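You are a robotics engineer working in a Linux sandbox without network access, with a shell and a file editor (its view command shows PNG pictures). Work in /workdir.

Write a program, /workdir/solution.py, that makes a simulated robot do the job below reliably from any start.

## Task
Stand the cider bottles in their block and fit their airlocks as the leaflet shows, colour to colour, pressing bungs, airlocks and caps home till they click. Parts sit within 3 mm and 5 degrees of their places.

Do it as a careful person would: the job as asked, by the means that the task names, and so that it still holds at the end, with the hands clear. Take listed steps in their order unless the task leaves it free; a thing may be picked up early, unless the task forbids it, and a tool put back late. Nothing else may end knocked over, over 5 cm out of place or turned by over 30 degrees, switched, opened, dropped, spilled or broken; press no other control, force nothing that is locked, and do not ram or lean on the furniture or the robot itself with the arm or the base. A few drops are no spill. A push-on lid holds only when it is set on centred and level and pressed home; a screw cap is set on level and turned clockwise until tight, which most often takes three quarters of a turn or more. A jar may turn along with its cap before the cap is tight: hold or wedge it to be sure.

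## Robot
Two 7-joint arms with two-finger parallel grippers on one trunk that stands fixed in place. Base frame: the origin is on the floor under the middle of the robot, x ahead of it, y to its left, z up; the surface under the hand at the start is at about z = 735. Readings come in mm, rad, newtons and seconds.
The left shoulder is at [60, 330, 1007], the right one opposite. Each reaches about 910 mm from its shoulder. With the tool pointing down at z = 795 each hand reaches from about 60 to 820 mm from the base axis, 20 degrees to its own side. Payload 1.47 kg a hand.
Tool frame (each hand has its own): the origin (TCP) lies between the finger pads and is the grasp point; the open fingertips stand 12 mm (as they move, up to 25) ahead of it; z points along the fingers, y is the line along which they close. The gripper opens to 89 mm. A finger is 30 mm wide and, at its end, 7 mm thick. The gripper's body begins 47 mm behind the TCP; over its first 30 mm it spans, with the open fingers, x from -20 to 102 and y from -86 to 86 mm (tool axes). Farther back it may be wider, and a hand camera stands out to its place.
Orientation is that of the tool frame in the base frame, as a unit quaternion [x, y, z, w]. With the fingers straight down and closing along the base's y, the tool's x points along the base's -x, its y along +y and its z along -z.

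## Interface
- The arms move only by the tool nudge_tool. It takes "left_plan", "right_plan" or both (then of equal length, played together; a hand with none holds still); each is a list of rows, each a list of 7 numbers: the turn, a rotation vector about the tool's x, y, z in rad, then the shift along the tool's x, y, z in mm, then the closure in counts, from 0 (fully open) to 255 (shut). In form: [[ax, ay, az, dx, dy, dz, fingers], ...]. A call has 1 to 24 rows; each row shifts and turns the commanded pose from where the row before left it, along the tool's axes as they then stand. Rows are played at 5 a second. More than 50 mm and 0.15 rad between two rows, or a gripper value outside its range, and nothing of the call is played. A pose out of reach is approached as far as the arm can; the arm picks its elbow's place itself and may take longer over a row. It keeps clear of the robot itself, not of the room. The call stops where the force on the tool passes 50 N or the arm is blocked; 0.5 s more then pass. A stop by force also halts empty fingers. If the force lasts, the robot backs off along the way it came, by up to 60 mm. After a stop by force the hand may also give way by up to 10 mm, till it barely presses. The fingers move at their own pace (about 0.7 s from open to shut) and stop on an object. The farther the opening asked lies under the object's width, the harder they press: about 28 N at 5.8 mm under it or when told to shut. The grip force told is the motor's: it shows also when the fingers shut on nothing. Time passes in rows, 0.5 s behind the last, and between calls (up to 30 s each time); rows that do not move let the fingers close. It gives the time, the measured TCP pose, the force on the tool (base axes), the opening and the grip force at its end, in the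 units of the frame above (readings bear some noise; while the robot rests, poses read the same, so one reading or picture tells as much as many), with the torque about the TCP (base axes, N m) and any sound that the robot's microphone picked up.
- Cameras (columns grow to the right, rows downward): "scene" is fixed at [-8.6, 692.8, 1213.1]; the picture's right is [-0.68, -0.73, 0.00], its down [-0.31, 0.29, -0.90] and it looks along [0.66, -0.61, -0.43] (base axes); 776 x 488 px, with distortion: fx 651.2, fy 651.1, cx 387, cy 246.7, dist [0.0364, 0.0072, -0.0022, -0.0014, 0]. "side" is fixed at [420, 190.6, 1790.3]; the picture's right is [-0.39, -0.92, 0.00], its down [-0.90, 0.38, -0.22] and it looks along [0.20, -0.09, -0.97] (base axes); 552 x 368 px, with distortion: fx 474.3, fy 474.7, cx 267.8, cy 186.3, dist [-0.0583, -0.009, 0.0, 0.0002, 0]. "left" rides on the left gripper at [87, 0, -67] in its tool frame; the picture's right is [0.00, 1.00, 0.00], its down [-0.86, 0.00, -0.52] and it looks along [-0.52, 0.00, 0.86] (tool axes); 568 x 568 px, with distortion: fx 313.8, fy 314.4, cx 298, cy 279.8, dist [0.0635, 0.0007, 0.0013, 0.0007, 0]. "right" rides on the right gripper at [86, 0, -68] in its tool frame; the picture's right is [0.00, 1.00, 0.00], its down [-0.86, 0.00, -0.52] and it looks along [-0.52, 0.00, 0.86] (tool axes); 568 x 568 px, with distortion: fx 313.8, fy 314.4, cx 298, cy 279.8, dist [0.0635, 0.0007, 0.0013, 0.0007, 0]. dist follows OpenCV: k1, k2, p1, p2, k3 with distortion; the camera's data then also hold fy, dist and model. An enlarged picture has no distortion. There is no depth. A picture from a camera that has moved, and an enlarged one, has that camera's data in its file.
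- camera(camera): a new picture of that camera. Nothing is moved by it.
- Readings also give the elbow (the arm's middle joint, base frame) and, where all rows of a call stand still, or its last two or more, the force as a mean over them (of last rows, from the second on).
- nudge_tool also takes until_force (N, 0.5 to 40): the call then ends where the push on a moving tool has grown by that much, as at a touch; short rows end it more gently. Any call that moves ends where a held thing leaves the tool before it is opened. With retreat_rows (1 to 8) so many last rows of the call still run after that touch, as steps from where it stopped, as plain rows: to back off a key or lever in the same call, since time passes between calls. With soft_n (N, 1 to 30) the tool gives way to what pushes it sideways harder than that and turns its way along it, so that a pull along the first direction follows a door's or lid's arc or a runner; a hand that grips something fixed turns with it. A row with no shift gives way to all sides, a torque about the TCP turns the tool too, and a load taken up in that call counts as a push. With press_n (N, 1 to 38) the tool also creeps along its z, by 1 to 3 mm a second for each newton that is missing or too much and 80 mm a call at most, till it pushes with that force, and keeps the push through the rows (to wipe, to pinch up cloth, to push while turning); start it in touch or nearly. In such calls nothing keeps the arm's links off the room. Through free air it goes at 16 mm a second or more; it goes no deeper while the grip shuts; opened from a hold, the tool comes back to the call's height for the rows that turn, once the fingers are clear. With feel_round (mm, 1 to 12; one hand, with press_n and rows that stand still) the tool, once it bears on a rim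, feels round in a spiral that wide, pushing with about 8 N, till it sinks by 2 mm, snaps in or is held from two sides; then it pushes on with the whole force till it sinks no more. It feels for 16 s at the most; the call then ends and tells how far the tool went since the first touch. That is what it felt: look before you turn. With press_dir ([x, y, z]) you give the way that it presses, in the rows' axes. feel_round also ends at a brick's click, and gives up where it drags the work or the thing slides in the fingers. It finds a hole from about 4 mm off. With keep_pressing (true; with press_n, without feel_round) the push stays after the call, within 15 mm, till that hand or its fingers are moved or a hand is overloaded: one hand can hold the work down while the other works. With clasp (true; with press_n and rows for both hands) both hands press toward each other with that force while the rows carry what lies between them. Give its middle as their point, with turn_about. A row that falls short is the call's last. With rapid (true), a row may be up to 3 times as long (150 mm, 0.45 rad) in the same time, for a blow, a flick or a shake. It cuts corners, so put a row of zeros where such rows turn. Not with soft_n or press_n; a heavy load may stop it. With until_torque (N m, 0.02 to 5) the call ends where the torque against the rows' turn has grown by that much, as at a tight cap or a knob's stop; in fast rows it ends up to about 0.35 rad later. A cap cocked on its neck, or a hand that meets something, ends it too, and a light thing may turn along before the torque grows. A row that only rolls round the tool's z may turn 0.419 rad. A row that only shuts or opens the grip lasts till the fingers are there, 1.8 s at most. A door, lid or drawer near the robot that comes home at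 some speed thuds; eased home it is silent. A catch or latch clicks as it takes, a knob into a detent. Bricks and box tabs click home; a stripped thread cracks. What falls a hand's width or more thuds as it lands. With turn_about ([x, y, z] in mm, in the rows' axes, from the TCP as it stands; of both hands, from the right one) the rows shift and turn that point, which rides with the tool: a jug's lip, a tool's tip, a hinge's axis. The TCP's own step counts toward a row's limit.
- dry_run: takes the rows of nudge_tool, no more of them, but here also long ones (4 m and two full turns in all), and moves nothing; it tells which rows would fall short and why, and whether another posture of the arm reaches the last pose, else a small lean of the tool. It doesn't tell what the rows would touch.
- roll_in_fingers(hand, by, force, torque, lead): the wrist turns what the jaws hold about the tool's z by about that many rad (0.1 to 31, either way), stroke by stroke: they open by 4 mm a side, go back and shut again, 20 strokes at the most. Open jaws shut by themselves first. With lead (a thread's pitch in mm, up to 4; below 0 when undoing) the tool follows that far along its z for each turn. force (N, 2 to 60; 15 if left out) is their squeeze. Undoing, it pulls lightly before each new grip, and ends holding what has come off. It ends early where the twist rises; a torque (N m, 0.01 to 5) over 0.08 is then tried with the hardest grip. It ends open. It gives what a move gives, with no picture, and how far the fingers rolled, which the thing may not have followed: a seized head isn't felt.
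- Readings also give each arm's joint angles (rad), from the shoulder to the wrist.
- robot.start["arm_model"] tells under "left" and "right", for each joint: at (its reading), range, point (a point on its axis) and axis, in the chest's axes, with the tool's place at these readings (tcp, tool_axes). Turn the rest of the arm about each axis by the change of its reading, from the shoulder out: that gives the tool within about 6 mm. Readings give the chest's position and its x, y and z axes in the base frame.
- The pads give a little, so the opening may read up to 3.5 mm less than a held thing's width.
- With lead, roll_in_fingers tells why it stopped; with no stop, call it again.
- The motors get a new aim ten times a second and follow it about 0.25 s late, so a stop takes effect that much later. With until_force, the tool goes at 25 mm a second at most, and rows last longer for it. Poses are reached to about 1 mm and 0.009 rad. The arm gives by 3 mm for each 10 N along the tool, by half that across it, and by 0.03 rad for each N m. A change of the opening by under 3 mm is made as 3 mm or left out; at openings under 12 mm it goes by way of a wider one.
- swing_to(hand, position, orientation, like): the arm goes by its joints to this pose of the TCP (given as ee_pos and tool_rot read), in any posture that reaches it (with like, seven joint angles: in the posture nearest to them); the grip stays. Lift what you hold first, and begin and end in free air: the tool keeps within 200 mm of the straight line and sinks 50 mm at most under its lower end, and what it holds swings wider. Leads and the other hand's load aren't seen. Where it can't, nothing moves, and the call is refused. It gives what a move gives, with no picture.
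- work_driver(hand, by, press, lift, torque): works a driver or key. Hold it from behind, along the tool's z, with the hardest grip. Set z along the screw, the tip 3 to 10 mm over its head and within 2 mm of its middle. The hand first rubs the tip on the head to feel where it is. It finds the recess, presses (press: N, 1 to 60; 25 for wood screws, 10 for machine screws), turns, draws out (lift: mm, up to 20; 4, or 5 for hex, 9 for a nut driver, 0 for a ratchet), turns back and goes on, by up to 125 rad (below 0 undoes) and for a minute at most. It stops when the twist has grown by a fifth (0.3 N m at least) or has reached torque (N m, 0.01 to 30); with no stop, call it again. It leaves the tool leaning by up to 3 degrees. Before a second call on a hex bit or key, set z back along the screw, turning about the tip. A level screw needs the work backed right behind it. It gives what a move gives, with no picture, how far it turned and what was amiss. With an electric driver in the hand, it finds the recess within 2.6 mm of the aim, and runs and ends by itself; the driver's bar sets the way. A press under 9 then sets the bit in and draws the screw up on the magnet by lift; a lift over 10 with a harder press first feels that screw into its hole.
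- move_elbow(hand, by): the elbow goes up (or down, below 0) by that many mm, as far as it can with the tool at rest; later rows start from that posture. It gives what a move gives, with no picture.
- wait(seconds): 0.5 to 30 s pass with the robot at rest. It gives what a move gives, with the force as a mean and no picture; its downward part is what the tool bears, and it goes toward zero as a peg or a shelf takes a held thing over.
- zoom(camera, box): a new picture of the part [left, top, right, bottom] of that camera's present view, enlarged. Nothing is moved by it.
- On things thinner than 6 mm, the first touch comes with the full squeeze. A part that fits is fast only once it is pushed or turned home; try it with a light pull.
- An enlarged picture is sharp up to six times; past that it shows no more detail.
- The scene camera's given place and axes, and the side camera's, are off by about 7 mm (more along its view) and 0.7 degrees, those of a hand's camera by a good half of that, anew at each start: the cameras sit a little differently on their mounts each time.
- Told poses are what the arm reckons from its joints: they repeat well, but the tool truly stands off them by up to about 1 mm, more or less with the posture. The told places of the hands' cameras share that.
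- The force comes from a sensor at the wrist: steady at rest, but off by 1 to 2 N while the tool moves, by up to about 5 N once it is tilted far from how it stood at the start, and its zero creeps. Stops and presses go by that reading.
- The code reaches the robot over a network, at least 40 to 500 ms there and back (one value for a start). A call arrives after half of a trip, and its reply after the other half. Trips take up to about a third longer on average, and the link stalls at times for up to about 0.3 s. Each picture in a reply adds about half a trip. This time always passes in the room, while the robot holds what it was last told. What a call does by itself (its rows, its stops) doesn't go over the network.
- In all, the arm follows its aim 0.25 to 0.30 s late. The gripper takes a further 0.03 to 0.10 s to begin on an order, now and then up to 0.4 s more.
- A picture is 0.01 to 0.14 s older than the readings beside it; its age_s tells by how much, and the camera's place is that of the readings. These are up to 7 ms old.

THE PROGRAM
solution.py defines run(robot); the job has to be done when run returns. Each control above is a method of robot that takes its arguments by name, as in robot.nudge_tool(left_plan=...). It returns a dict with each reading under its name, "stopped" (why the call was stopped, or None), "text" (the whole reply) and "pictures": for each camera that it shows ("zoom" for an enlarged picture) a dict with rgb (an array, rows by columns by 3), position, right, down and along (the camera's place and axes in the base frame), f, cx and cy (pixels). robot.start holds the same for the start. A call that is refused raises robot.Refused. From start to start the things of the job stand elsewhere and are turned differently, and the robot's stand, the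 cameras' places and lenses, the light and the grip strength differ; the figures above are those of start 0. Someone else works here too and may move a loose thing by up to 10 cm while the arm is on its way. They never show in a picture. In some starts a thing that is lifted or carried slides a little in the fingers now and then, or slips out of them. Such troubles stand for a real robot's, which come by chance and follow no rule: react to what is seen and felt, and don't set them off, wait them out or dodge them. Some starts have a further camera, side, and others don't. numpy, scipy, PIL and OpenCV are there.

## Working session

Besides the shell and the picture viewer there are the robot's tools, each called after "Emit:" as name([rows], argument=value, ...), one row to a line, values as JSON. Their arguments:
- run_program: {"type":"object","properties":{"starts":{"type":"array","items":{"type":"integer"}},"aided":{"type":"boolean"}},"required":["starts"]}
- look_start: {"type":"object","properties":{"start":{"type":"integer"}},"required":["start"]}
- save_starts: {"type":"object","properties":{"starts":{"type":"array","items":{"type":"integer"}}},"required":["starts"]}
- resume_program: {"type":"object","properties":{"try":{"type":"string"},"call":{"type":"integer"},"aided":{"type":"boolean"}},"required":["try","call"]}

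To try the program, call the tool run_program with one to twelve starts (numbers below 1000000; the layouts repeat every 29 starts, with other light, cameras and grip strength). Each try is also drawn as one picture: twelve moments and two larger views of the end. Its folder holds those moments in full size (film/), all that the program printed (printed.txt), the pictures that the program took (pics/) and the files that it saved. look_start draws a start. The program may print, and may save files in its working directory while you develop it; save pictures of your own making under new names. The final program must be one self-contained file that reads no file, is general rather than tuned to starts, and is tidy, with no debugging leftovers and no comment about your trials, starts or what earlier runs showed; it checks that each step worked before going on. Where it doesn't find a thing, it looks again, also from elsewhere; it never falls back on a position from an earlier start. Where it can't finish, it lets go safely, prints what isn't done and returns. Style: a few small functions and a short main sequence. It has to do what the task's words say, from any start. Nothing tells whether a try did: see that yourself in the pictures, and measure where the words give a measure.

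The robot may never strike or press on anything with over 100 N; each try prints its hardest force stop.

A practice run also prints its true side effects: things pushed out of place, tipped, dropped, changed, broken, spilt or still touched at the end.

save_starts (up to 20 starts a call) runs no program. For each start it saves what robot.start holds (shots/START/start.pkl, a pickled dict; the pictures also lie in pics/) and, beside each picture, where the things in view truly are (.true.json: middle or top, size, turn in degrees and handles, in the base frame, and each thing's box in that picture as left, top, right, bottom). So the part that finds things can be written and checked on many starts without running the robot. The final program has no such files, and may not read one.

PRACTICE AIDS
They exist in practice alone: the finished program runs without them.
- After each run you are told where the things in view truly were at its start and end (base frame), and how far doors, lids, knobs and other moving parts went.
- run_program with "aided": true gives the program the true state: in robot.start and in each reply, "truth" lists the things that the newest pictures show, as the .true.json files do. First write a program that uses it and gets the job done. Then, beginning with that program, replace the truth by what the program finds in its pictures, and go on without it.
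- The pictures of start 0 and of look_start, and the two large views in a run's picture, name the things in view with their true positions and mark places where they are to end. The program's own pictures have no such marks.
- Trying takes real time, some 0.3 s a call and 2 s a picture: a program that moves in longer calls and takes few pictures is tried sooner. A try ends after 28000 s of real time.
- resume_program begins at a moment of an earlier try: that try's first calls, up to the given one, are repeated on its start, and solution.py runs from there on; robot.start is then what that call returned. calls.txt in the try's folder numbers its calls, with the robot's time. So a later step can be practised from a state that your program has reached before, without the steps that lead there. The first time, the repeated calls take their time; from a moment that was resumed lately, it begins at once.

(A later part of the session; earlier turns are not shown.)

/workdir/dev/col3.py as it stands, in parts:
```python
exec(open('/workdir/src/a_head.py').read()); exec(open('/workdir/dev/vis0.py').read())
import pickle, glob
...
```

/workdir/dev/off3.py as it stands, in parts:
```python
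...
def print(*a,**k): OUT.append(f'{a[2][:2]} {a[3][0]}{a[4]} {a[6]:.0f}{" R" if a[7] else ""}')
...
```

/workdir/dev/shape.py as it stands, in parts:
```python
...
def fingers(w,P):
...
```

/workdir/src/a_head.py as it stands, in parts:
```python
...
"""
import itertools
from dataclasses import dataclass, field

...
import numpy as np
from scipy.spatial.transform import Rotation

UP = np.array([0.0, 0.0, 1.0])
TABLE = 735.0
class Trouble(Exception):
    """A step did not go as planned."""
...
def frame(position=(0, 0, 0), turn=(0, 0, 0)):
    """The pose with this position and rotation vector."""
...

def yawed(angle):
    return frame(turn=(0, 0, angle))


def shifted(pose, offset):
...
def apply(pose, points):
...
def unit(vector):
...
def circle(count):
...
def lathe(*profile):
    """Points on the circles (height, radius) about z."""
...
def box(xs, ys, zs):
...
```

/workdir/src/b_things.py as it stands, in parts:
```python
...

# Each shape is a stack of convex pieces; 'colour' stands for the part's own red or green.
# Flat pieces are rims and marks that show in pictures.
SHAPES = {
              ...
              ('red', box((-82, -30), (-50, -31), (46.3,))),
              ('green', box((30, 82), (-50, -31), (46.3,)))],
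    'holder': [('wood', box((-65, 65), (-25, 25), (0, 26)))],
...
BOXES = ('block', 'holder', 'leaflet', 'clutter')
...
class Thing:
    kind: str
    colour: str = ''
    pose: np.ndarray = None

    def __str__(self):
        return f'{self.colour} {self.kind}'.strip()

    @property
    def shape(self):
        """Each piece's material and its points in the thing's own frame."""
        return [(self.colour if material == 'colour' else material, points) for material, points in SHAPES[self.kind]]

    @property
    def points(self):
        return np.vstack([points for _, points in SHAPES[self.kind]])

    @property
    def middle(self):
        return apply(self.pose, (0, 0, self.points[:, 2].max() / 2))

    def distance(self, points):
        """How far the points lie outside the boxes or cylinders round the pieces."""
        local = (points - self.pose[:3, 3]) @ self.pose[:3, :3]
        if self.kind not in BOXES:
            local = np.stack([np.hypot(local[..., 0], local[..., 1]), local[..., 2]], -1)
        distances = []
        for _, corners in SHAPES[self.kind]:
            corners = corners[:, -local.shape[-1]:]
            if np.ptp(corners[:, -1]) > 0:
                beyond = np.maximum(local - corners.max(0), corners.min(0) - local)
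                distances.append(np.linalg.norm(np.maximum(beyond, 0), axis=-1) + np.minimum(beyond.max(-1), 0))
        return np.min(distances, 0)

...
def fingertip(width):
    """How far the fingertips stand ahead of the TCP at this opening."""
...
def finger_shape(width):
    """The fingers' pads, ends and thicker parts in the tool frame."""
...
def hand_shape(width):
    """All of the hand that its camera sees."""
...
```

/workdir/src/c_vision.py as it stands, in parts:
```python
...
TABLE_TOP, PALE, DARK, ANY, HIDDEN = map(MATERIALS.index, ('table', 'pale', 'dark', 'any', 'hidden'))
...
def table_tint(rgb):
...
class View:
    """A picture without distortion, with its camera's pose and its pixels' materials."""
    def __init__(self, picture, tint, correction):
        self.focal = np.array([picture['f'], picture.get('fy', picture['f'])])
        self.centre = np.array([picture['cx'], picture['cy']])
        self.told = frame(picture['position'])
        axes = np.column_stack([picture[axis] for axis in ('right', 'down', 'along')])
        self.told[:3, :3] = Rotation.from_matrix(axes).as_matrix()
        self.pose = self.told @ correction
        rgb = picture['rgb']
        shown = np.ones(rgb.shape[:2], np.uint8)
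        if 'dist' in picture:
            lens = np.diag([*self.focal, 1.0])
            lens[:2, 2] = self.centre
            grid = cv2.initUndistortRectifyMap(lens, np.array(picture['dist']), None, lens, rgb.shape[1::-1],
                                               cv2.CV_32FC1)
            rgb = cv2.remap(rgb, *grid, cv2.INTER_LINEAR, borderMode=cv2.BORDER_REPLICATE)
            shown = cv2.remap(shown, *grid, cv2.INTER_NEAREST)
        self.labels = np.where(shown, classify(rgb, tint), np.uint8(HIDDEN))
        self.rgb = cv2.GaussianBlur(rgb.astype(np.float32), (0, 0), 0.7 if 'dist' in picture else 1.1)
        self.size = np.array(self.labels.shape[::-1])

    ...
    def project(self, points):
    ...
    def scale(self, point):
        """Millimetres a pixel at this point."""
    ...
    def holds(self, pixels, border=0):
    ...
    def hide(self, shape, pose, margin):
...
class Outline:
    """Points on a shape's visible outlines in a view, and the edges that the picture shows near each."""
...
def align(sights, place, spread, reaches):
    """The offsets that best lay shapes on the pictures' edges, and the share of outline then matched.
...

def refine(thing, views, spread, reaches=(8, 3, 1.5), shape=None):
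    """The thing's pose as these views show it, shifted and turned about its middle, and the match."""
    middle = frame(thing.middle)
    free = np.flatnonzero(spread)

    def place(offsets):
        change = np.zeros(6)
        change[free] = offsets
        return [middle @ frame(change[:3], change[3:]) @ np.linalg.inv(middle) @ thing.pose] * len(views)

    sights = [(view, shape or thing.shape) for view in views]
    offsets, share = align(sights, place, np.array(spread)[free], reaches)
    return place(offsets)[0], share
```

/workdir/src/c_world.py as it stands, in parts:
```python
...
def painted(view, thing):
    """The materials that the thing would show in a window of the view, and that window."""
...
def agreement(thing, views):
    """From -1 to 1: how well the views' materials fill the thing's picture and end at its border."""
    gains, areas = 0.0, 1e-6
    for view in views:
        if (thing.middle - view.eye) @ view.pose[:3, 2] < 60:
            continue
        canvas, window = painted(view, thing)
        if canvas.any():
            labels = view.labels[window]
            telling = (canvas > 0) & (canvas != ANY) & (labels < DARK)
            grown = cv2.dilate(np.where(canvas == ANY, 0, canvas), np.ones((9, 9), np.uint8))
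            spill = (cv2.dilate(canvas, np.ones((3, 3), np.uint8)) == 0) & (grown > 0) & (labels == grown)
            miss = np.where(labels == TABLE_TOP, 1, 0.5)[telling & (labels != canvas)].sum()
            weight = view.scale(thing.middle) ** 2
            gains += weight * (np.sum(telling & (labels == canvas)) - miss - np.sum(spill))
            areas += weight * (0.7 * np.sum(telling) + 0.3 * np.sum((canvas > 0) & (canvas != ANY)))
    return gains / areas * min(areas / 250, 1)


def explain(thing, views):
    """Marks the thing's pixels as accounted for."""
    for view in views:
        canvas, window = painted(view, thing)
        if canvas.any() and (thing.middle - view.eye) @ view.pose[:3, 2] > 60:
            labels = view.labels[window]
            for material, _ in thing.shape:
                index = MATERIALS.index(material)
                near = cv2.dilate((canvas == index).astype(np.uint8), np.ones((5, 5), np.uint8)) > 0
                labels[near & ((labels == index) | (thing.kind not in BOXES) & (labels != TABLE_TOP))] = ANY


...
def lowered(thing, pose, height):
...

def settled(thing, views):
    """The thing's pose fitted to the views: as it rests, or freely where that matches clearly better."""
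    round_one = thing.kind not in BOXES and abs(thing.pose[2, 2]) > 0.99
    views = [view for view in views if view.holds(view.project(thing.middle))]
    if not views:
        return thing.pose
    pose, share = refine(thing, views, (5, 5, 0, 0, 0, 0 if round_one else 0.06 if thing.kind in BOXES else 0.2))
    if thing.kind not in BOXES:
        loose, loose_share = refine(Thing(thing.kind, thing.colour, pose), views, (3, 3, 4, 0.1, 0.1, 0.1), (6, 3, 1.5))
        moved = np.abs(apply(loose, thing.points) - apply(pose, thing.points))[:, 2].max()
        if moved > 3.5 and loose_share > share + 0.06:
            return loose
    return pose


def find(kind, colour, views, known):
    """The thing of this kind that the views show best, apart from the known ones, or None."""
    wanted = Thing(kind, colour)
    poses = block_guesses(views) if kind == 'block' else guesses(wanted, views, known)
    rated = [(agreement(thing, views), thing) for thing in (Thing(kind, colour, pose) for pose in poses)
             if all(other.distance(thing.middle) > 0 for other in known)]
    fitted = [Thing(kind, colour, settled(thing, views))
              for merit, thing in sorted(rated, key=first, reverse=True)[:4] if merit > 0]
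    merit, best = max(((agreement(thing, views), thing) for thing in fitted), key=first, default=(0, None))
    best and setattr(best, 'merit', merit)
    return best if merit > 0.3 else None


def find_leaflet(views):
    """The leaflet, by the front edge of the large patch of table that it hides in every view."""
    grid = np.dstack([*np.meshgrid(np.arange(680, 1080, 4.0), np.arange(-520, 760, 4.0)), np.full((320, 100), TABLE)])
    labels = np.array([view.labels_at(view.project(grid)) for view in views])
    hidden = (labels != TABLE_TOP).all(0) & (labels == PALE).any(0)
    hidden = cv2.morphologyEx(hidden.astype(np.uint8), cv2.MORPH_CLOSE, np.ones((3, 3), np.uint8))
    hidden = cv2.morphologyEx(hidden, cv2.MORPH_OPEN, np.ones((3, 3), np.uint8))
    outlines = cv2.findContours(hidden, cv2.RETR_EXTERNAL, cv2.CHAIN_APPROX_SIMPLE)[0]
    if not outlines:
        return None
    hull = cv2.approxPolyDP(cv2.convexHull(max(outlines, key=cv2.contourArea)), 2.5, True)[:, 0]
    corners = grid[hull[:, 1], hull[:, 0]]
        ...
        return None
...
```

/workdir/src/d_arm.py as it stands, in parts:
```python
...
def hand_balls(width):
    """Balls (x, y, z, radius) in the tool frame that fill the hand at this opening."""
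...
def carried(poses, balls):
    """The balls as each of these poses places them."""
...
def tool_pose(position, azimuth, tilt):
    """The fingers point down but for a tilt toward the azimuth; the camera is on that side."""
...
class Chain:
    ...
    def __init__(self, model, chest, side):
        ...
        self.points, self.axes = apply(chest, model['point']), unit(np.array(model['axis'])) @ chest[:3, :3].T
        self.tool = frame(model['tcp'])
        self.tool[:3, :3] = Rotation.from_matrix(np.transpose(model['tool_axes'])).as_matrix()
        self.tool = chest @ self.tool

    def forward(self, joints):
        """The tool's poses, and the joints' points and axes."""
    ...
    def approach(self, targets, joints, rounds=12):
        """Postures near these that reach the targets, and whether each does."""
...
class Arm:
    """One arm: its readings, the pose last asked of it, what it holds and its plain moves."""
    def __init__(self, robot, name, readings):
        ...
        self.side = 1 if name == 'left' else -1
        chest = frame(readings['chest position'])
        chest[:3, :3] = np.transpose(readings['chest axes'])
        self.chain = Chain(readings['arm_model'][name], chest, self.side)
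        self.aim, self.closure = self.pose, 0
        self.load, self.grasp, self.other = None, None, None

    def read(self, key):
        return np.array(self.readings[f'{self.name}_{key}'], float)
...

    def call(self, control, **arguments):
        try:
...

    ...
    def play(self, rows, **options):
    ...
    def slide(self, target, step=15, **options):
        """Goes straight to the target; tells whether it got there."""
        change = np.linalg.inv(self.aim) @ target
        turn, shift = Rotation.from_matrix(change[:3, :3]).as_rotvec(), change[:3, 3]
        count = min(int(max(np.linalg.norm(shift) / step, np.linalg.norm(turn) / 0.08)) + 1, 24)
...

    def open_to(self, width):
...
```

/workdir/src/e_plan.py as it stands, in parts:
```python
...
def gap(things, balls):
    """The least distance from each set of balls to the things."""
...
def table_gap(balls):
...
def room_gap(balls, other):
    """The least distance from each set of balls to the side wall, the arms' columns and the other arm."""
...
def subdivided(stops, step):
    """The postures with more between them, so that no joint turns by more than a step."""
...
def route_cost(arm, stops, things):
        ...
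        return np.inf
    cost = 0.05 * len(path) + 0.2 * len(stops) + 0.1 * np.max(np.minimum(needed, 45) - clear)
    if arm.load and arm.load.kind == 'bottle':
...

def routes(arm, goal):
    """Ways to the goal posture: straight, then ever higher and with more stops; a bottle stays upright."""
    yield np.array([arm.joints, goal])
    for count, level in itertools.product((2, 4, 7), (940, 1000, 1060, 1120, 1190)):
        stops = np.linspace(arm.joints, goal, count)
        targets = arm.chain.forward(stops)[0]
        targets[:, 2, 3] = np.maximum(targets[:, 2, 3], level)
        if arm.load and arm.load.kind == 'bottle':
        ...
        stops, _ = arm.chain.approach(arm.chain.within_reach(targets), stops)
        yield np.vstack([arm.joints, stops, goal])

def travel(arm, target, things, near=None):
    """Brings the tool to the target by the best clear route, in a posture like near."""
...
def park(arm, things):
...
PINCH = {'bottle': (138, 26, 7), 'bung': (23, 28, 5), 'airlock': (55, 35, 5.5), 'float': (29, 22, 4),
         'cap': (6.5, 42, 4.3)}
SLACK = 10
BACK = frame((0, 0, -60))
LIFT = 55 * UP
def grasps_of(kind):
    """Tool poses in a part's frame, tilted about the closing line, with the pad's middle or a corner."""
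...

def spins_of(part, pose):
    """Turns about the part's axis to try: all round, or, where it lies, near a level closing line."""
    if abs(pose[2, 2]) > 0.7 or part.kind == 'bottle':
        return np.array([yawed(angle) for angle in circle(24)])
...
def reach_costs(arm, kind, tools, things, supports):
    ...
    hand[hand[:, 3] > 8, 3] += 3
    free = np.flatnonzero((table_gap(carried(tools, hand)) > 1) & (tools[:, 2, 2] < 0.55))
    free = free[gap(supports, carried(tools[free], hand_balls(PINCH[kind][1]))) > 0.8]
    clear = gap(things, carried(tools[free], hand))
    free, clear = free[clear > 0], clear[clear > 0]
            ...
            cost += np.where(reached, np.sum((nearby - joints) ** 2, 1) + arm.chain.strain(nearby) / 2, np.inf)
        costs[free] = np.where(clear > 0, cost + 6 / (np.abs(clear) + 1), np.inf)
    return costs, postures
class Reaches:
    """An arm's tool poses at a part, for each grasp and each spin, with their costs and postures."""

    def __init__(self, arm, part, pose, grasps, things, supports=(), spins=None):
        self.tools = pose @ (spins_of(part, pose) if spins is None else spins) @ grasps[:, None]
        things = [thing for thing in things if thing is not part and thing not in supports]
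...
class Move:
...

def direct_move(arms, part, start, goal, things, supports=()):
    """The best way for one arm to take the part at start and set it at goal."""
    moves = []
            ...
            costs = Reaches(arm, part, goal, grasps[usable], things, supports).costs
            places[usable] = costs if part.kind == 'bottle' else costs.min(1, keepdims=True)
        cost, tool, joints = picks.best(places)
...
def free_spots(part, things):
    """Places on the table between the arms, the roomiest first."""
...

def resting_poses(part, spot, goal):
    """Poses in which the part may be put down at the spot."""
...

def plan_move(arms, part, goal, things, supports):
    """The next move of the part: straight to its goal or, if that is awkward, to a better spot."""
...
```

View /workdir/m.png

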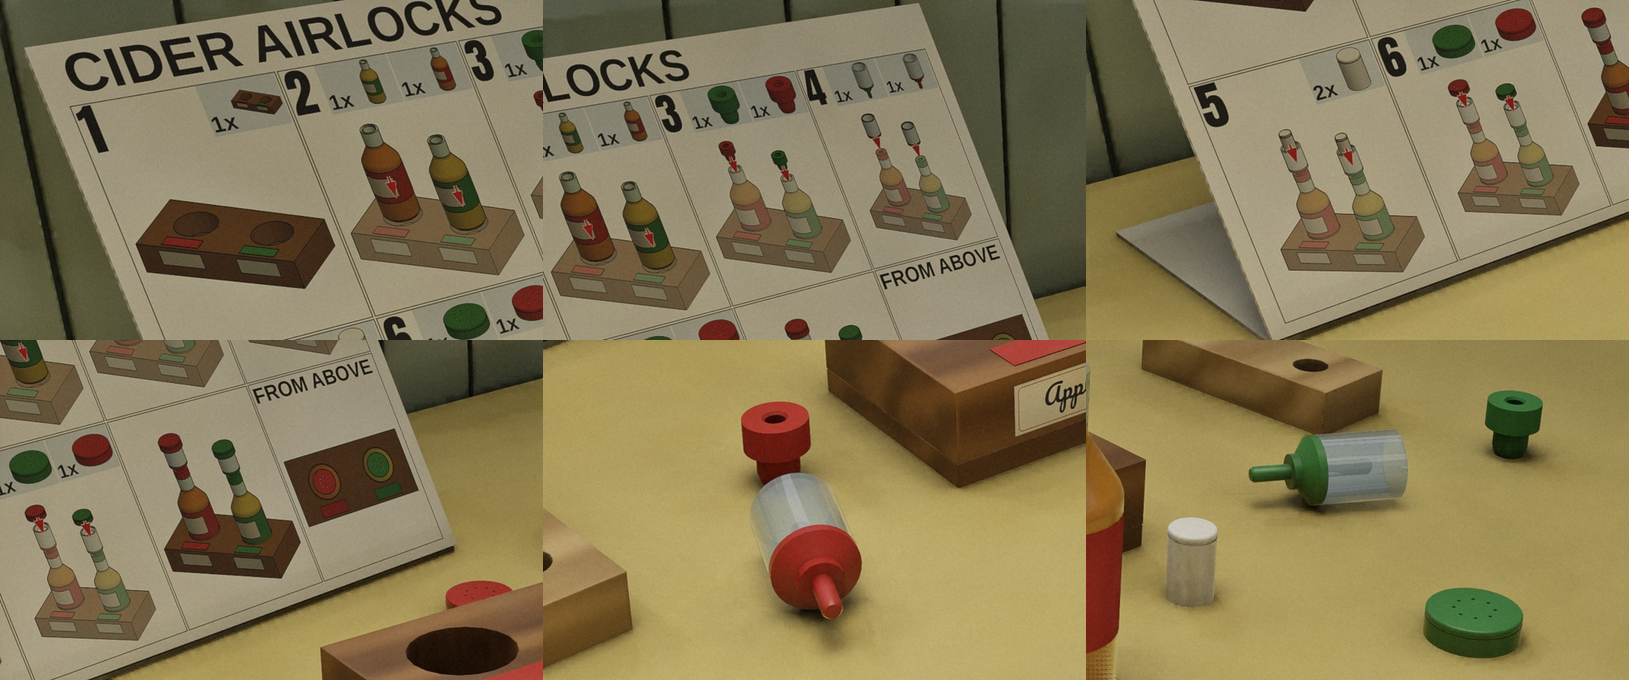

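```bash
cd /workdir; export OMP_NUM_THREADS=1; python3 - <<'E'
p='src/b_things.py'; s=open(p).read()
s=s.replace("""              ('green', box((30, 82), (-50, -31), (46.3,)))],""","""              ('green', box((30, 82), (-50, -31), (46.3,))),
              ('any', lathe((46.1, 30.2)) + HOLES['red']),
              ('any', lathe((46.1, 30.2)) + HOLES['green'])],""")
s=s.replace("""# Each shape is a stack""","""HOLES = {'red': (-56, 5.8, 0), 'green': (56, 5.8, 0)}

# Each shape is a stack""")
open(p,'w').write(s)

p='src/c_vision.py'; s=open(p).read()
s=s[:s.index('def refine(')]+'''def refine(thing, views, spread, reaches=(8, 3, 1.5), pivot=None, shape=None):
    """The thing's pose as the views show it, shifted and turned about a pivot, and the share matched."""
    pivot = frame(thing.middle) if pivot is None else pivot
    free = np.flatnonzero(spread)

    def place(offsets):
        change = np.zeros(6)
        change[free] = offsets
        return [pivot @ frame(change[:3], change[3:]) @ inv(pivot) @ thing.pose] * len(views)

    offsets, share = align([(view, shape or thing.shape) for view in views], place, np.array(spread)[free], reaches)
    return place(offsets)[0], share
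'''
s=s.replace('''        self.told = frame(picture['position'])
        axes = np.column_stack([picture[axis] for axis in ('right', 'down', 'along')])
        self.told[:3, :3] = Rotation.from_matrix(axes).as_matrix()
''','''        self.told = framed(picture['position'], [picture[axis] for axis in ('right', 'down', 'along')])
''')
open(p,'w').write(s)

p='src/a_head.py'; s=open(p).read()
s=s.replace("from dataclasses import dataclass, field","from dataclasses import dataclass").replace("from scipy.spatial","from numpy.linalg import inv, norm\nfrom scipy.spatial")
s=s.replace('''def yawed(''','''def framed(position, axes):
    """The pose with this position and these x, y and z axes."""
    return frame(position, Rotation.from_matrix(np.transpose(axes)).as_rotvec())


def turn_of(poses):
    return Rotation.from_matrix(poses[..., :3, :3]).as_rotvec()


def yawed(''')
open(p,'w').write(s)

p='src/c_world.py'; s=open(p).read()
s=s.replace("""        moved = np.abs(apply(loose, thing.points) - apply(pose, thing.points))[:, 2].max()
        if moved > 3.5 and loose_share > share + 0.06:""","""        heights, rest_heights = apply(loose, thing.points)[:, 2], apply(pose, thing.points)[:, 2]
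        if np.abs(heights - rest_heights).max() > 3.5 and heights.min() > TABLE - 2 and loose_share > share + 0.06:""")
s=s.replace("""    round_one = thing.kind not in BOXES and abs(thing.pose[2, 2]) > 0.99
    views = [view""","""    views = [view""").replace("""refine(thing, views, (5, 5, 0, 0, 0, 0 if round_one else 0.06 if thing.kind in BOXES else 0.2))""","refine(thing, views, table_play(thing))")
s=s.replace('''def settled(''','''def table_play(thing):
    """How far a resting thing may be shifted and turned from where it is thought to be."""
    turn = 0.06 if thing.kind in BOXES else 0 if abs(thing.pose[2, 2]) > 0.99 else 0.2
    return 5, 5, 0, 0, 0, turn


def settled(''')
s=s.replace("    best and setattr(best, 'merit', merit)\n","")
s=s.replace("(thing.kind not in BOXES) & (labels != TABLE_TOP))] = ANY","(thing.kind not in BOXES) & (labels != TABLE_TOP))\n                       & (labels != HIDDEN)] = ANY")
s=s.replace("hidden = (labels != TABLE_TOP).all(0) & (labels == PALE).any(0)","hidden = (labels != TABLE_TOP).all(0) & (labels == PALE).any(0)")
open(p,'w').write(s)

p='src/d_arm.py'; s=open(p).read()
s=s.replace("""        self.tool = frame(model['tcp'])
        self.tool[:3, :3] = Rotation.from_matrix(np.transpose(model['tool_axes'])).as_matrix()
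        self.tool = chest @ self.tool
""","""        self.tool = chest @ framed(model['tcp'], model['tool_axes'])
""")
s=s.replace("""        chest = frame(readings['chest position'])
        chest[:3, :3] = np.transpose(readings['chest axes'])
""","""        chest = framed(readings['chest position'], readings['chest axes'])
""")
s=s.replace("""        self.load, self.grasp, self.other = None, None, None
""","""        self.load, self.grasp, self.other = None, None, None
        self.camera, self.shunned = Camera(self), []
""")
s=s.replace("turn, shift = Rotation.from_matrix(change[:3, :3]).as_rotvec(), change[:3, 3]","turn, shift = turn_of(change), change[:3, 3]")
s=s.replace('''    def call(self''','''    @property
    def load_pose(self):
        return self.pose @ inv(self.grasp)

    def call(self''')
open(p,'w').write(s)

p='src/e_plan.py'; s=open(p).read()
s=s.replace("'cap': (6.5, 42, 4.3)","'cap': (7.2, 42, 4.6)")
s=s.replace('''    for count, level in itertools.product((2, 4, 7), (940, 1000, 1060, 1120, 1190)):
        stops = np.linspace(arm.joints, goal, count)
        targets = arm.chain.forward(stops)[0]
''','''    ends = np.array([arm.joints, goal])
    backed, _ = arm.chain.approach(arm.chain.forward(ends)[0] @ BACK, ends)
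    for (count, inner), level in itertools.product(((2, ends), (4, ends), (7, ends), (4, backed)),
                                                   (940, 1000, 1060, 1120, 1190)):
        stops = np.linspace(*inner, count)
        targets = arm.chain.forward(stops)[0]
''').replace("yield np.vstack([arm.joints, stops, goal])","yield np.vstack([arm.joints, inner[0], stops, inner[1], goal])")
s=s.replace("    yield np.array([arm.joints, goal])\n    ends = np.array([arm.joints, goal])\n","    ends = np.array([arm.joints, goal])\n    yield ends\n")
s=s.replace("0.2 * len(stops)","0.2 * len(subdivided(stops, 1.2))")
s=s.replace('''    free = np.flatnonzero((table_gap(carried(tools, hand)) > 1) & (tools[:, 2, 2] < 0.55))
    free = free[gap(supports, carried(tools[free], hand_balls(PINCH[kind][1]))) > 0.8]
''','''    shut = carried(tools, hand_balls(PINCH[kind][1]))
    free = np.flatnonzero((table_gap(np.hstack([shut, carried(tools, hand)])) > 1) & (tools[:, 2, 2] < 0.55))
    free = free[gap(supports, shut[free]) > 0.8]
''')
s=s.replace('''        costs[free] = np.where(clear > 0''','''        for failed in arm.shunned:
            cost += 2 * ((norm((here - failed)[:, :3, 3], axis=1) < 30) & (norm(turn_of(inv(failed) @ here), axis=1) < 0.5))
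        costs[free] = np.where(clear > 0''')
s=s.replace("if abs(pose[2, 2]) > 0.7 or part.kind == 'bottle':","if abs(pose[2, 2]) > 0.7:").replace("def spins_of(part, pose)","def spins_of(pose)").replace("spins_of(part, pose) if spins is None else spins","spins_of(pose)").replace("supports=(), spins=None):\n        self.tools = pose @ (spins_of(pose))","supports=()):\n        self.tools = pose @ spins_of(pose)")
s=s.replace("places[usable] = costs if part.kind == 'bottle' else costs.min(1, keepdims=True)","places[usable] = costs.min(1, keepdims=True)")
s=s[:s.index('def resting_poses')]+'''def resting_poses(part, spot):
    """Poses in which the part may be put down at the spot."""
    if part.kind == 'airlock':
        return [frame(spot, (0, 0, angle)) @ frame((-45, 0, 17.4), (0, np.pi / 2, 0)) for angle in circle(4)]
    return [frame(spot)]


def relay_move(arms, part, goal, things, supports, coming=()):
    """The best way to put the part down where it can be set at goal from, also with the coming things."""
    best = Move(np.inf, None, None, None)
    for spot in free_spots(part, [*things, *coming]):
        for pose in resting_poses(part, spot):
            move = direct_move(arms, part, part.pose, pose, things)
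            if move.cost < best.cost:
                move.cost += (pick_cost(arms, part, pose, [*things, *coming]) if goal is None else
                              direct_move(arms, part, pose, goal, things, supports).cost)
                move.spot = pose
                best = min(best, move, key=lambda move: move.cost)
        if best.cost < 7:
            break
    return best


def pick_cost(arms, part, pose, things):
    return min(Reaches(arm, part, pose, grasps_of(part.kind), things).best()[0] for arm in arms)


'''+s[s.index('def plan_move'):]
open(p,'w').write(s)
E
cat > src/f_look.py <<'E'
# ---------------------------------------------------------------- the hands' cameras

class Camera:
    """A hand's camera: its place on the tool, its colours and how it sits askew on its mount."""

    def __init__(self, arm):
        self.arm, self.tint, self.correction, self.fingers = arm, None, np.eye(4), []
        self.lens = View(arm.readings['pictures'][arm.name], (0, 0), np.eye(4))
        self.mount = inv(arm.pose) @ self.lens.told

    def shoot(self, point=None, radius=0):
        """A whole view, or an enlarged one of this much round the point."""
        robot, name = self.arm.robot, self.arm.name
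        if point is None:
            picture = self.arm.call(robot.camera, camera=name)['pictures'][name]
        else:
            self.lens.pose = self.arm.pose @ self.mount @ self.correction
            half = np.clip(radius / self.lens.scale(point), 48, self.lens.size.min() / 2 - 2)
            middle = np.clip(self.lens.project(point), half, self.lens.size - 1 - half)
            window = [int(edge) for edge in (*(middle - half), *(middle + half))]
            picture = self.arm.call(robot.zoom, camera=name, box=window)['pictures']['zoom']
        self.tint = self.tint or table_tint(picture['rgb'])
        return View(picture, self.tint, self.correction)

    def look(self, point=None, radius=0):
        """Such a view with the hand's own pixels hidden."""
        view = self.shoot(point, radius)
        view.hide(hand_shape(self.arm.width), self.arm.pose, 3)
        return view

    def see_fingers(self):
        """Finds the camera's true place on the tool from the open and the shut fingers."""
        for width, radius in ((89, 62), (0, 30)):
            self.arm.open_to(width)
            view = self.shoot(apply(self.arm.pose, (0, 0, 12)), radius)
            self.mount = inv(self.arm.pose) @ view.told
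            self.fingers.append((view, finger_shape(self.arm.width), self.arm.pose))
        self.calibrate([], np.eye(4), (12, 5, 2, 1))

    def calibrate(self, sights, pose, reaches=(6, 3, 1.5, 1)):
        """Fits the correction to the fingers and to these sights of one thing that rests at about this pose."""
        everything = [(view, shape) for view, shape, _ in self.fingers] + sights

        def place(offsets):
            poses = [tool for _, _, tool in self.fingers] + [pose @ frame(offsets[6:9], (0, 0, offsets[9]))] * len(sights)
            change = inv(frame(offsets[:3], offsets[3:6]))
            return [view.pose @ change @ inv(view.pose) @ seen for (view, _), seen in zip(everything, poses)]

        offsets, _ = align(everything, place, (4, 4, 4, 0.007, 0.007, 0.007, 3, 3, 0.7, 0.02), reaches)
        self.correction = self.correction @ frame(offsets[:3], offsets[3:6])
        for view, _ in everything:
            view.pose = view.told @ self.correction


# Places of the left tool, with azimuth and tilt in degrees; the right one's are mirrored.
LOOKOUTS = ((480, 360, 1110, 0, 31), (600, 330, 1080, -50, 10), (620, 100, 1080, 0, 10), (420, 60, 1110, 0, 38))
MORE_LOOKOUTS = ((380, 200, 1060, 0, 15), (600, 420, 1060, 40, 30), (700, 240, 1090, -20, 30), (660, 0, 1080, -60, 25))


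def tour(arm, lookouts, things):
    """The arm's views from the lookouts that it can reach; the first tour also calibrates its camera."""
    camera, views = arm.camera, []
    fresh = not camera.fingers
    park(arm.other, things)
    for x, y, z, azimuth, tilt in lookouts:
        try:
            travel(arm, tool_pose((x, y * arm.side, z), *np.radians([azimuth * arm.side, tilt])), things)
        except Trouble:
            continue
        if not camera.fingers:
            camera.see_fingers()
        if arm.width > 2:
            arm.open_to(0)
        views.append(camera.look())
    block = fresh and find('block', '', views, [])
    if block:
        camera.calibrate([(view, block.shape) for view in views], block.pose)
    return views


def sight_lines(eye, points):
    """Points along the lines from the eye to just short of these points."""
    return (eye + np.linspace(0.15, 0.9, 30)[:, None, None] * (points - eye)).swapaxes(0, 1)


def locate(arm, thing, things, spread, point=None, radius=None):
    """Corrects the thing's pose by a close look at it, or at this point of it."""
    point = thing.middle if point is None else point
    view = arm.camera.look(point, radius or norm(np.ptp(thing.points, axis=0)) / 2 + 15)
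    lines = sight_lines(view.eye, apply(thing.pose, thing.points[::7]))
    if arm.load:
        arm.load.pose = arm.load_pose
    for other in things:
        if other is not thing and other.distance(lines).min() < 0:
            view.hide(other.shape, other.pose, 8)
    pose, share = refine(thing, [view], spread)
    if share < 0.15 or share + agreement(Thing(thing.kind, thing.colour, pose), [view]) < 0.45:
        raise Trouble(f'the {thing} is not where it was expected')
    thing.pose = pose


def check_grip(arm):
    """Checks that the hand holds its load, and sees how the load sits between the fingers."""
    part, width = arm.load, PINCH[arm.load.kind][1]
    if not (0.6 if part.kind == 'bung' else 0.8) * width < arm.width < width + 4:
        raise Trouble(f'the {part} is not properly in the hand')
    part.pose = arm.load_pose
    view = arm.camera.look(part.middle, norm(np.ptp(part.points, axis=0)) / 2 + 5)
    shape = part.shape
    if part.kind == 'bung':
        across = unit(arm.grasp[:3, 1] * [1, 1, 0])
        squash = min(arm.width / width, 1) - 1
        shape = [(material, points + squash * np.outer(points @ across, across)) for material, points in shape]
    pinch = arm.pose @ frame((0, 0, fingertip(arm.width) - 8))
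    pose, share = refine(part, [view], (3, 0.6, 3, 0.015, 0.09, 0.015), (10, 4, 2, 1), pinch, shape)
    if share < 0.15:
        raise Trouble(f'the {part} cannot be made out in the hand')
    arm.grasp = inv(pose) @ arm.pose
E
cat > src/g_bench.py <<'E'
# ---------------------------------------------------------------- the bench

COLOURS = ('red', 'green')
# The leaflet's steps: each part, what takes it, that thing's height and the depth to which the part goes in.
STEPS = {'bottle': ('block', 46, 34), 'bung': ('bottle', 150, 16), 'airlock': ('bung', 30, 20),
         'float': ('airlock', 75, 41), 'cap': ('airlock', 75, 9)}
SOUGHT = [('bottle', 'red'), ('bottle', 'green'), ('holder', ''), ('holder', ''),
          *itertools.product(('airlock', 'cap', 'bung'), COLOURS), ('float', ''), ('float', '')]


class Bench:
    """What is known of the table: the block, the parts fitted on it, the loose things and the leaflet."""

    def __init__(self, arms):
        self.arms, self.block, self.doubted = arms, None, None
        self.fitted = {}
        self.others = [Thing('clutter', '', frame((300, 0, TABLE)))]

    @property
    def things(self):
        return [thing for thing in (self.block, *self.fitted.values(), *self.others) if thing]

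    def stack(self, colour):
        return [part for (_, side), part in self.fitted.items() if side == colour]

    def socket(self, kind, colour):
        return self.fitted.get((STEPS[kind][0], colour), self.block)

    def mouth(self, kind, colour):
        """The middle of the opening that takes this part."""
        hole = HOLES[colour] if kind == 'bottle' else 0
        return apply(self.socket(kind, colour).pose, hole + STEPS[kind][1] * UP)

    def seat(self, kind, colour):
        return frame(self.mouth(kind, colour) - STEPS[kind][2] * UP)

    def loose(self, kind, colour):
        """The part for this side; of the floats, the nearer one."""
        parts = [part for part in self.others if part.kind == kind and part.colour in (colour, '')]
        if not parts:
            raise Trouble(f'no {colour} {kind} is to be seen')
        return min(parts, key=lambda part: norm(part.middle - self.mouth(kind, colour)))

    def survey(self):
        """Finds everything anew, with a second round of views if something is missing."""
        views = []
        for lookouts in (LOOKOUTS, MORE_LOOKOUTS):
            views += [view for arm in self.arms for view in tour(arm, lookouts, self.things)]
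            if self.read([view.copy() for view in views]):
                break
        if not self.block:
            raise Trouble('the block is not to be seen')

    def read(self, views):
        """Takes the things' poses from the views; tells whether all were found."""
        block, leaflet = find('block', '', views, []), find_leaflet(views)
        if not block:
            return False
        for part in self.fitted.values():
            part.pose = block.pose @ inv(self.block.pose) @ part.pose
        self.block, self.others = block, [leaflet] if leaflet else []
        for thing in self.things:
            explain(thing, views)
        missing = list(SOUGHT)
        for part in self.fitted.values():
            missing.remove((part.kind, part.colour))
        for kind, colour in list(missing):
            thing = find(kind, colour, views, self.things)
            if thing:
                missing.remove((kind, colour))
                self.others.append(thing)
                explain(thing, views)
        if self.doubted:
            part = self.fitted[self.doubted]
            fallen = find(part.kind, part.colour, views, self.things)
            if fallen:
                del self.fitted[self.doubted]
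                self.others.append(fallen)
            self.doubted = None
        return leaflet and not missing
E
cat > src/h_job.py <<'E'
# ---------------------------------------------------------------- handling parts

TRIES = 6
FLOAT_FALL = 19
TAMP_OPENING = {'bung': 8, 'airlock': 27, 'cap': 10}


def let_go(arm, kind):
    arm.open_to(max(PINCH[kind][1], arm.width) + SLACK * (1 if arm.load else 0.5))
    arm.load = None
    arm.slide(arm.aim @ BACK)


def pick(move, part, things):
    """Takes hold of the part, looking before the approach and before the fingers shut, and lifts it."""
    arm, grasp = move.arm, inv(part.pose) @ move.tool
    arm.shunned.append(move.tool)
    park(arm.other, things)
    arm.open_to(PINCH[part.kind][1] + SLACK)
    travel(arm, move.tool @ BACK, things, move.joints)
    locate(arm, part, things, table_play(part))
    arm.slide(part.pose @ grasp @ BACK)
    try:
        if not arm.slide(part.pose @ grasp, until_force=8):
            raise Trouble(f'the hand met something on its way to the {part}')
        locate(arm, part, things, table_play(part))
        arm.open_to(0)
        if arm.width < 5:
            raise Trouble(f'the fingers missed the {part}')
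    except Trouble:
        let_go(arm, part.kind)
        raise
    arm.load, arm.grasp = part, grasp
    arm.slide(shifted(arm.aim, LIFT))
    check_grip(arm)
    arm.shunned.pop()


def best_reach(arm, poses, things, supports=()):
    """The easiest of these poses for the load, spun as suits the arm, and the arm's posture there."""
    cost, tool, joints = min((Reaches(arm, arm.load, shifted(pose, 3 * UP), arm.grasp[None], things, supports).best()
                              for pose in poses), key=first)
    if cost == np.inf:
        raise Trouble(f'the {arm.load} cannot be set down as it is held')
    return shifted(tool, -3 * UP) @ inv(arm.grasp), joints


def lower(arm, pose, depth, beyond=5):
    """Lines the load up over the pose and lowers it till it bears; tells how far above the pose it is then."""
    above = shifted(pose, (depth + 10) * UP)
    arm.slide(above @ arm.grasp)
    check_grip(arm)
    arm.slide(above @ arm.grasp, step=5)
    arm.slide(shifted(pose, -beyond * UP) @ arm.grasp, step=3, until_force=4)
    return arm.load_pose[2, 3] - pose[2, 3]


def put_down(arm, poses, things):
    part = arm.load
    pose, joints = best_reach(arm, poses, things)
    travel(arm, shifted(pose @ arm.grasp, LIFT), things, joints)
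    lower(arm, pose, 0)
    part.pose = lowered(part, arm.load_pose, TABLE)
    let_go(arm, part.kind)


def vantage(arm, tool, joints, mouth, things):
    """A pose and posture near these from which the camera sees the mouth past the hand and its load."""
    poses = np.array([shifted(tool, rise * UP) @ frame((aside, 0, -back))
                      for rise in (55, 95) for aside in (0, 40, 80) for back in (0, 40, 80, 120, 160)])
    postures, reached = arm.chain.approach(poses, np.tile(joints, (len(poses), 1)))
    balls = arm.balls(postures, poses)
    others = [thing for thing in things if thing is not arm.load]
    usable = reached & (gap(others, balls) > 12) & (room_gap(balls, arm.other) > 10)
    rim = mouth + lathe((0, PINCH[arm.load.kind][1] / 2 + 6))
    merits = []
    for pose in poses:
        eye = apply(pose, arm.camera.mount[:3, 3])
        rays = (rim - eye) @ pose[:3, :3]
        load = Thing(arm.load.kind, '', pose @ inv(arm.grasp))
        seen = (np.abs(np.arctan2(-rays[:, 0], rays[:, 2]) - 0.26) < 0.36) & (load.distance(sight_lines(eye, rim)).min(1) > 1)
        merits.append(seen.mean() + 0.6 * unit(eye - mouth)[2] - 0.002 * norm(eye - mouth))
    best = np.argmax(np.where(usable, merits, -np.inf))
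    return poses[best], postures[best]


def press(arm):
    """Presses straight down, ever harder; tells whether there was a click."""
    height = arm.pose[2, 3]
    for force in (20, 28, 38):
        reply = arm.play([np.zeros(6)] * 6, press_n=force, press_dir=(-arm.pose[2, :3]).tolist(), soft_n=2)
        arm.aim = arm.pose
        clicked = 'snap' in (reply.get('heard') or '')
        if clicked or reply['stopped'] or arm.pose[2, 3] < height - 8:
            break
    return clicked


def tamp(arms, part, things):
    """Presses a part that sits in its socket home with the fingertips; tells whether it clicked."""
    opening, top = TAMP_OPENING[part.kind], part.points[:, 2].max()
    touches = np.array([tool_pose((0, 0, top + 3.5), 0, tilt) @ frame((12.3 * np.sign(tilt), 0, 3.5 - fingertip(opening)))
                        for tilt in np.radians(range(-60, 61, 15))])
    move = min((Move(cost, arm, tool, joints) for arm in arms
                for cost, tool, joints in [Reaches(arm, part, part.pose, touches, things).best()]),
               key=lambda move: move.cost)
    if move.cost == np.inf:
        raise Trouble(f'no hand can get at the top of the {part}')
    arm, touch = move.arm, inv(part.pose) @ move.tool
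    park(arm.other, things)
    arm.open_to(opening)
    travel(arm, shifted(move.tool, LIFT), things, move.joints)
    locate(arm, part, things, (2, 2, 1, 0, 0, 0))
    arm.slide(shifted(part.pose @ touch, 25 * UP))
    clicked = not arm.slide(shifted(part.pose @ touch, -6 * UP), step=3, until_force=4) and press(arm)
    arm.slide(shifted(arm.aim, LIFT))
    return clicked


def insert(arm, colour, bench):
    """Brings the load into its socket and presses it home; tells whether it is known to be home."""
    kind, things = arm.load.kind, bench.things
    socket, fall = bench.socket(kind, colour), FLOAT_FALL * (kind == 'float')
    depth = STEPS[kind][2] - fall
    for _ in range(3):
        pose, joints = best_reach(arm, [shifted(bench.seat(kind, colour), fall * UP)], things, bench.stack(colour))
        lookout, posture = vantage(arm, pose @ arm.grasp, joints, bench.mouth(kind, colour), things)
        travel(arm, lookout, things, posture)
        locate(arm, socket, things, (4, 4, 0.7, 0, 0, 0.02) if kind == 'bottle' else (4, 4, 0.7, 0.012, 0.012, 0),
               bench.mouth(kind, colour), 110 if kind == 'bottle' else 45)
        pose[:3, 3] = bench.mouth(kind, colour) - depth * UP
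        travel(arm, shifted(pose @ arm.grasp, LIFT), things, joints)
        if lower(arm, pose, depth, 0 if fall else 6) < max(depth - 8, 4.5):
            return kind not in TAMP_OPENING or press(arm)
        arm.slide(shifted(pose @ arm.grasp, LIFT))
    raise Trouble(f'the {arm.load} will not go in')


def fit(kind, colour, bench):
    """Fits one part, by way of a better spot on the table where need be."""
    for _ in range(4):
        if (kind, colour) in bench.fitted:
            return
        part, goal = bench.loose(kind, colour), bench.seat(kind, colour)
        release = shifted(goal, FLOAT_FALL * (kind == 'float') * UP)
        move = plan_move(bench.arms, part, release, bench.things, bench.stack(colour))
        pick(move, part, bench.things)
        if move.spot is not None:
            put_down(move.arm, [move.spot], bench.things)
            continue
        home = insert(move.arm, colour, bench)
        let_go(move.arm, kind)
        part.pose = bench.seat(kind, colour)
        bench.others.remove(part)
        bench.fitted[kind, colour] = part
        bench.doubted = kind, colour
        locate(move.arm, part, [], (2, 2, 0.5, 0, 0, 0))
        bench.doubted = None
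        if not home and not tamp(bench.arms, part, bench.things):
            print(f'The {part} was pressed hard, but no click was heard.')
        return
    raise Trouble(f'the {colour} {kind} cannot be brought into a useful grip')


def make_room(kind, bench):
    """Moves loose parts aside that would be hard to get at once the parts of this kind are fitted."""
    coming = [Thing(kind, colour, bench.seat(kind, colour)) for colour in COLOURS]
    for part in [thing for thing in bench.others if thing.kind in STEPS]:
        cost = pick_cost(bench.arms, part, part.pose, bench.things + coming)
        if cost > 5 and cost > pick_cost(bench.arms, part, part.pose, bench.things) + 2:
            move = relay_move(bench.arms, part, None, bench.things, (), coming)
            if move.cost < np.inf:
                pick(move, part, bench.things)
                put_down(move.arm, [move.spot], bench.things)


def free_hands(bench):
    """Puts down whatever a hand still holds."""
    for arm in bench.arms:
        if arm.load and arm.width > 5:
            spots = free_spots(arm.load, bench.things)
            put_down(arm, [pose for spot in spots for pose in resting_poses(arm.load, spot)], bench.things)
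        arm.load = None


def persist(bench, step, *arguments):
    """Does a step; after trouble, frees the hands, looks at everything again and tries anew."""
    for attempt in range(TRIES):
        try:
            if attempt or not bench.block:
                free_hands(bench)
                bench.survey()
            return step(*arguments, bench)
        except Trouble as trouble:
            print(f'Trouble: {trouble}.')
    raise Trouble('too many tries')


def run(robot):
    readings = dict(robot.start)
    left, right = Arm(robot, 'left', readings), Arm(robot, 'right', readings)
    left.other, right.other = right, left
    bench = Bench([left, right])
    try:
        for kind in STEPS:
            persist(bench, make_room, kind)
            for colour in COLOURS:
                persist(bench, fit, kind, colour)
    except Trouble:
        print('Not done:', ', '.join(f'{colour} {kind}' for kind in STEPS for colour in COLOURS
                                     if (kind, colour) not in bench.fitted))
    for arm in bench.arms:
        park(arm, bench.things)
E
python3 - <<'E'
p='/workdir/src/c_vision.py'; s=open(p).read()
s=s.replace('''    @property
    def eye(self):''','''    def copy(self):
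        twin = copy.copy(self)
        twin.labels = self.labels.copy()
        return twin

    @property
    def eye(self):''')
open(p,'w').write(s)
p='/workdir/src/a_head.py'; s=open(p).read()
s=s.replace("import itertools","import copy\nimport itertools")
open(p,'w').write(s)
p='/workdir/src/c_world.py'; s=open(p).read()
s=s.replace('''    for view in views:
        canvas, window = painted(view, thing)
        if canvas.any() and (thing.middle''','''    for view in views:
        if thing.kind == 'leaflet':
            view.hide(thing.shape, thing.pose, 2)
            continue
        canvas, window = painted(view, thing)
        if canvas.any() and (thing.middle''')
open(p,'w').write(s)
E
sed -i 's/np\.linalg\.norm(/norm(/g; s/np\.linalg\.inv(/inv(/g' src/*.py; cat dev/off.py | head -20; python3 dev/v1.py 0 3
```

```text
import sys,pickle,time
for m in ('a_head','b_things','c_vision','d_arm','e_plan'): exec(open(f'/workdir/src/{m}.py').read())
exec(open('/workdir/dev/truth.py').read())
np.set_printoptions(precision=1,suppress=True,linewidth=220)
L=pickle.load(open('/workdir/dev/layouts.pkl','rb'))
def fake_arms(s):
    st=pickle.load(open(f'/workdir/shots/{s}/start.pkl','rb')); arms=[Arm(None,h,st) for h in('left','right')]
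    arms[0].other,arms[1].other=arms[1],arms[0]
    for a in arms:
        q,ok=a.chain.solve(tool_pose((280,460*a.side,1180),0,0)[None]); st[a.name+'_joint angles']=q[0]
    return arms
SEAT={'bung':134,'airlock':10,'float':53,'cap':64}
if __name__=='__main__':
  for s in map(int,sys.argv[1:]):
    arms=fake_arms(s); T=things_of_truth(L[s]); blk=[t for t in T if t.kind=='block'][0]; tower={'red':[blk],'green':[blk]}; t0=time.time(); line=f'{s:2d} '
    for kind in('bottle','bung','airlock','float','cap'):
        ps=[t for t in T if t.kind==kind]
        if kind=='bottle': ps.sort(key=lambda t:t.colour!='red')
        for col,p in zip(('red','green'),ps):
            tw=tower[col]
leaflet (array([874., 206., 735.]), np.float64(-86.11209043916692))
0
  16.4s
  13
  block [-0.9  0.3  0. ] 0d m0.00
  red bottle [-0.6  0.7  0. ] 0d m0.00
  float [  74.4 -386.8    0. ] 0d m0.00
  green bottle [1.3 1.2 0. ] 0d m0.00
  float [0.4 0.2 0. ] 0d m0.00
  red bung [-1.8  1.1  0. ] 0d m0.00
  red airlock [-0.6  0.  -0.6] 1d m0.00
  red cap [-0.9  1.   0. ] 0d m0.00
  green bung [1.4 0.9 0. ] 0d m0.00
  green airloc [ 0.4  0.4 -0.6] 1d m0.00
  green cap [0.5 0.  0. ] 0d m0.00
leaflet (array([856., -76., 735.]), np.float64(-88.89829388479363))
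3
  20.0s
  13
  block [-0.9  1.6  0. ] 0d m0.00
  red bottle [-2.1  2.   0. ] 0d m0.00
  float [-1.1  0.4  0. ] 0d m0.00
  green bottle [-1.4  1.5  0. ] 0d m0.00
  float [-1.5  1.6  0. ] 0d m0.00
  red bung [-1.1  2.1  0.5] 133d m0.00
  red airlock [-1.4  1.4 -0.6] 0d m0.00
  red cap [-1.2  1.8  0. ] 0d m0.00
  green bung [-1.2  1.1  0. ] 0d m0.00
  green airloc [-0.7  1.5 -0.6] 0d m0.00
  green cap [-0.7  2.1  0. ] 0d m0.00
  holder [-0.9  1.4  0. ] 0d m0.00
  holder [-2.4  0.5  0. ] 1d m0.00
```

```bash
cd /workdir; cat > dev/hook.py <<'E'
import time,pickle,traceback,builtins
np.set_printoptions(precision=1,suppress=True,linewidth=220)
LOG=open('log.txt','w'); ST={'n':0,'calls':0,'truth':[],'tr':[]}
def log(*a): LOG.write(f"[{ST['calls']}] "+' '.join(map(str,a))+'\n'); LOG.flush()
def print(*a): log('PRINT',*a); ST['tr'].append(' '.join(map(str,a)))
def overlay(v,items):
    im=np.clip(v.rgb,0,255).astype(np.uint8); im[v.labels==HIDDEN,2]//=2
    for shape,pose in items:
        o=Outline(v,shape,pose,1.0)
        good=(o.strengths*(np.abs(o.offsets)<.4+.6*o.grain)).max(1) if len(o.points) else []
        for p,g in zip(o.pixels,good): cv2.circle(im,tuple(np.round(p*16).astype(int)),18,(0,255,255) if g>.4 else (255,0,255),-1,cv2.LINE_AA,4)
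    return im
def tname(t): return {'bottle block':'block','airlock cap':'cap','airlock holder':'holder'}.get(t['name'],'bottle' if 'cider' in t['name'] else t['name'])
def vs_truth(th):
    c=[t for t in ST['truth'] if tname(t)==th.kind]
    if not c: return ''
    t=min(c,key=lambda t:norm(th.middle-t['centre']))
    return f"err{th.middle-t['centre']} tilt{np.degrees(np.arccos(np.clip(th.pose[2,2],-1,1))):.0f}/{t['tilt']:.0f}"
_call=Arm.call
def call(self,control,**k):
    ST['calls']+=1
    r=_call(self,control,**k)
    if r.get('truth'): ST['truth']=r['truth']
    if r.get('pictures'): ST['pic']=list(r['pictures'].values())[0]
    if r.get('heard') or r.get('stopped') or 'press_n' in k: log('   ',self.name[0],{a:b for a,b in k.items() if a in('press_n','until_force','feel_round')},'F',self.read('force'),'w',self.width,'z',self.pose[2,3],r.get('heard') or '',(r.get('stopped') or '')[:90])
    return r
Arm.call=call
_refine=refine
def refine(thing,views,spread,reaches=(8,3,1.5),pivot=None,shape=None,**k):
    pose,share=_refine(thing,views,spread,reaches,pivot,shape,**k)
    if ST.get('tag'):
        new=Thing(thing.kind,thing.colour,pose); d=new.middle-thing.middle; r=np.degrees(turn_of(pose@inv(thing.pose)))
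        if pivot is not None: d,r=d@pivot[:3,:3],r@pivot[:3,:3]
        n=f"{ST['calls']:03d}_{ST['tag']}_{thing.kind}"
        log('  ',ST['tag'],thing,'d',d,'r',r,f'sh{share:.2f} ag{agreement(new,views):.2f}',vs_truth(new))
        cv2.imwrite(n+'.jpg',overlay(views[0],[(shape or thing.shape,pose)])[...,::-1])
        v=views[0]; pickle.dump(dict(png=cv2.imencode('.png',ST['pic']['rgb'])[1],pic={a:b for a,b in ST['pic'].items() if a!='rgb'},pose=v.pose,hidden=np.packbits(v.labels==HIDDEN),thing=(thing.kind,thing.colour,thing.pose),spread=spread,reaches=reaches,pivot=pivot,shape=shape,result=pose,truth=ST['truth'],tint=ST['arm'].camera.tint,width=ST['arm'].width,tool=ST['arm'].pose),open(n+'.pkl','wb'))
    return pose,share
def tagged(f,tag):
    def g(arm,*a,**k):
        ST['tag'],ST['arm']=tag,arm
        try: return f(arm,*a,**k)
        finally: ST['tag']=None
    return g
locate=tagged(locate,'loc'); check_grip=tagged(check_grip,'grip')
_pick=pick
def pick(move,part,things):
    G=inv(part.pose)@move.tool
    log('== pick',part,part.middle,move.arm.name,f'cost {move.cost:.1f} phi {np.degrees(np.arctan2(-G[2,0],-G[2,2])):.0f}','relay' if move.spot is not None else '')
    return _pick(move,part,things)
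_lower=lower
def lower(arm,pose,depth,*a):
    h=_lower(arm,pose,depth,*a); log('   lowered',arm.load,f'depth {depth} left {h:.1f} xy',(arm.load_pose-pose)[:2,3],'w',arm.width); return h
_tamp=tamp
def tamp(arms,part,things): log('== tamp',part); return _tamp(arms,part,things)
_read=Bench.read
def read(self,views):
    ST['n']+=1; raw=[v.copy() for v in views]; ok=_read(self,views)
    log('survey',len(views),bool(ok),'; '.join(f'{t} {t.middle.round()}' for t in self.things if t.kind!='clutter'))
    for a in self.arms: log('   cal',a.camera.correction[:3,3],np.degrees(turn_of(a.camera.correction))*10,'mount',a.camera.mount[:3,3])
    ims=[overlay(v,[(t.shape,t.pose) for t in self.things if t.kind not in('leaflet','clutter')]) for v in raw[-8:]]; ims+=[ims[0]*0]*(8-len(ims))
    cv2.imwrite(f"{ST['calls']:03d}_survey.jpg",np.vstack([np.hstack(ims[:4]),np.hstack(ims[4:])])[...,::-1])
    pickle.dump([dict(v.__dict__,rgb=cv2.imencode('.png',v.rgb.round().astype(np.uint8))[1],labels=cv2.imencode('.png',v.labels)[1]) for v in raw],open(f"{ST['calls']:03d}_survey.pkl",'wb'))
    return ok
Bench.read=read
_run=run
def run(robot):
    t0=time.process_time(); w0=time.time()
    try: _run(robot)
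    except Exception: log(traceback.format_exc()); builtins.print('CRASH',traceback.format_exc()[-300:])
    log('cpu',round(time.process_time()-t0),'wall',round(time.time()-w0))
    builtins.print('calls',ST['calls'],'|'.join(ST['tr'])[:400])
E
cat > dev/mkd.sh <<'E'
#!/bin/bash
# dev build: all modules plus logging hook
cd /workdir; (for m in src/*.py; do cat $m; echo; echo; done; cat dev/hook.py "$@") > solution.py; python3 -m py_compile solution.py
E
chmod +x dev/mkd.sh; dev/mkd.sh
```

```text
(no output)
```

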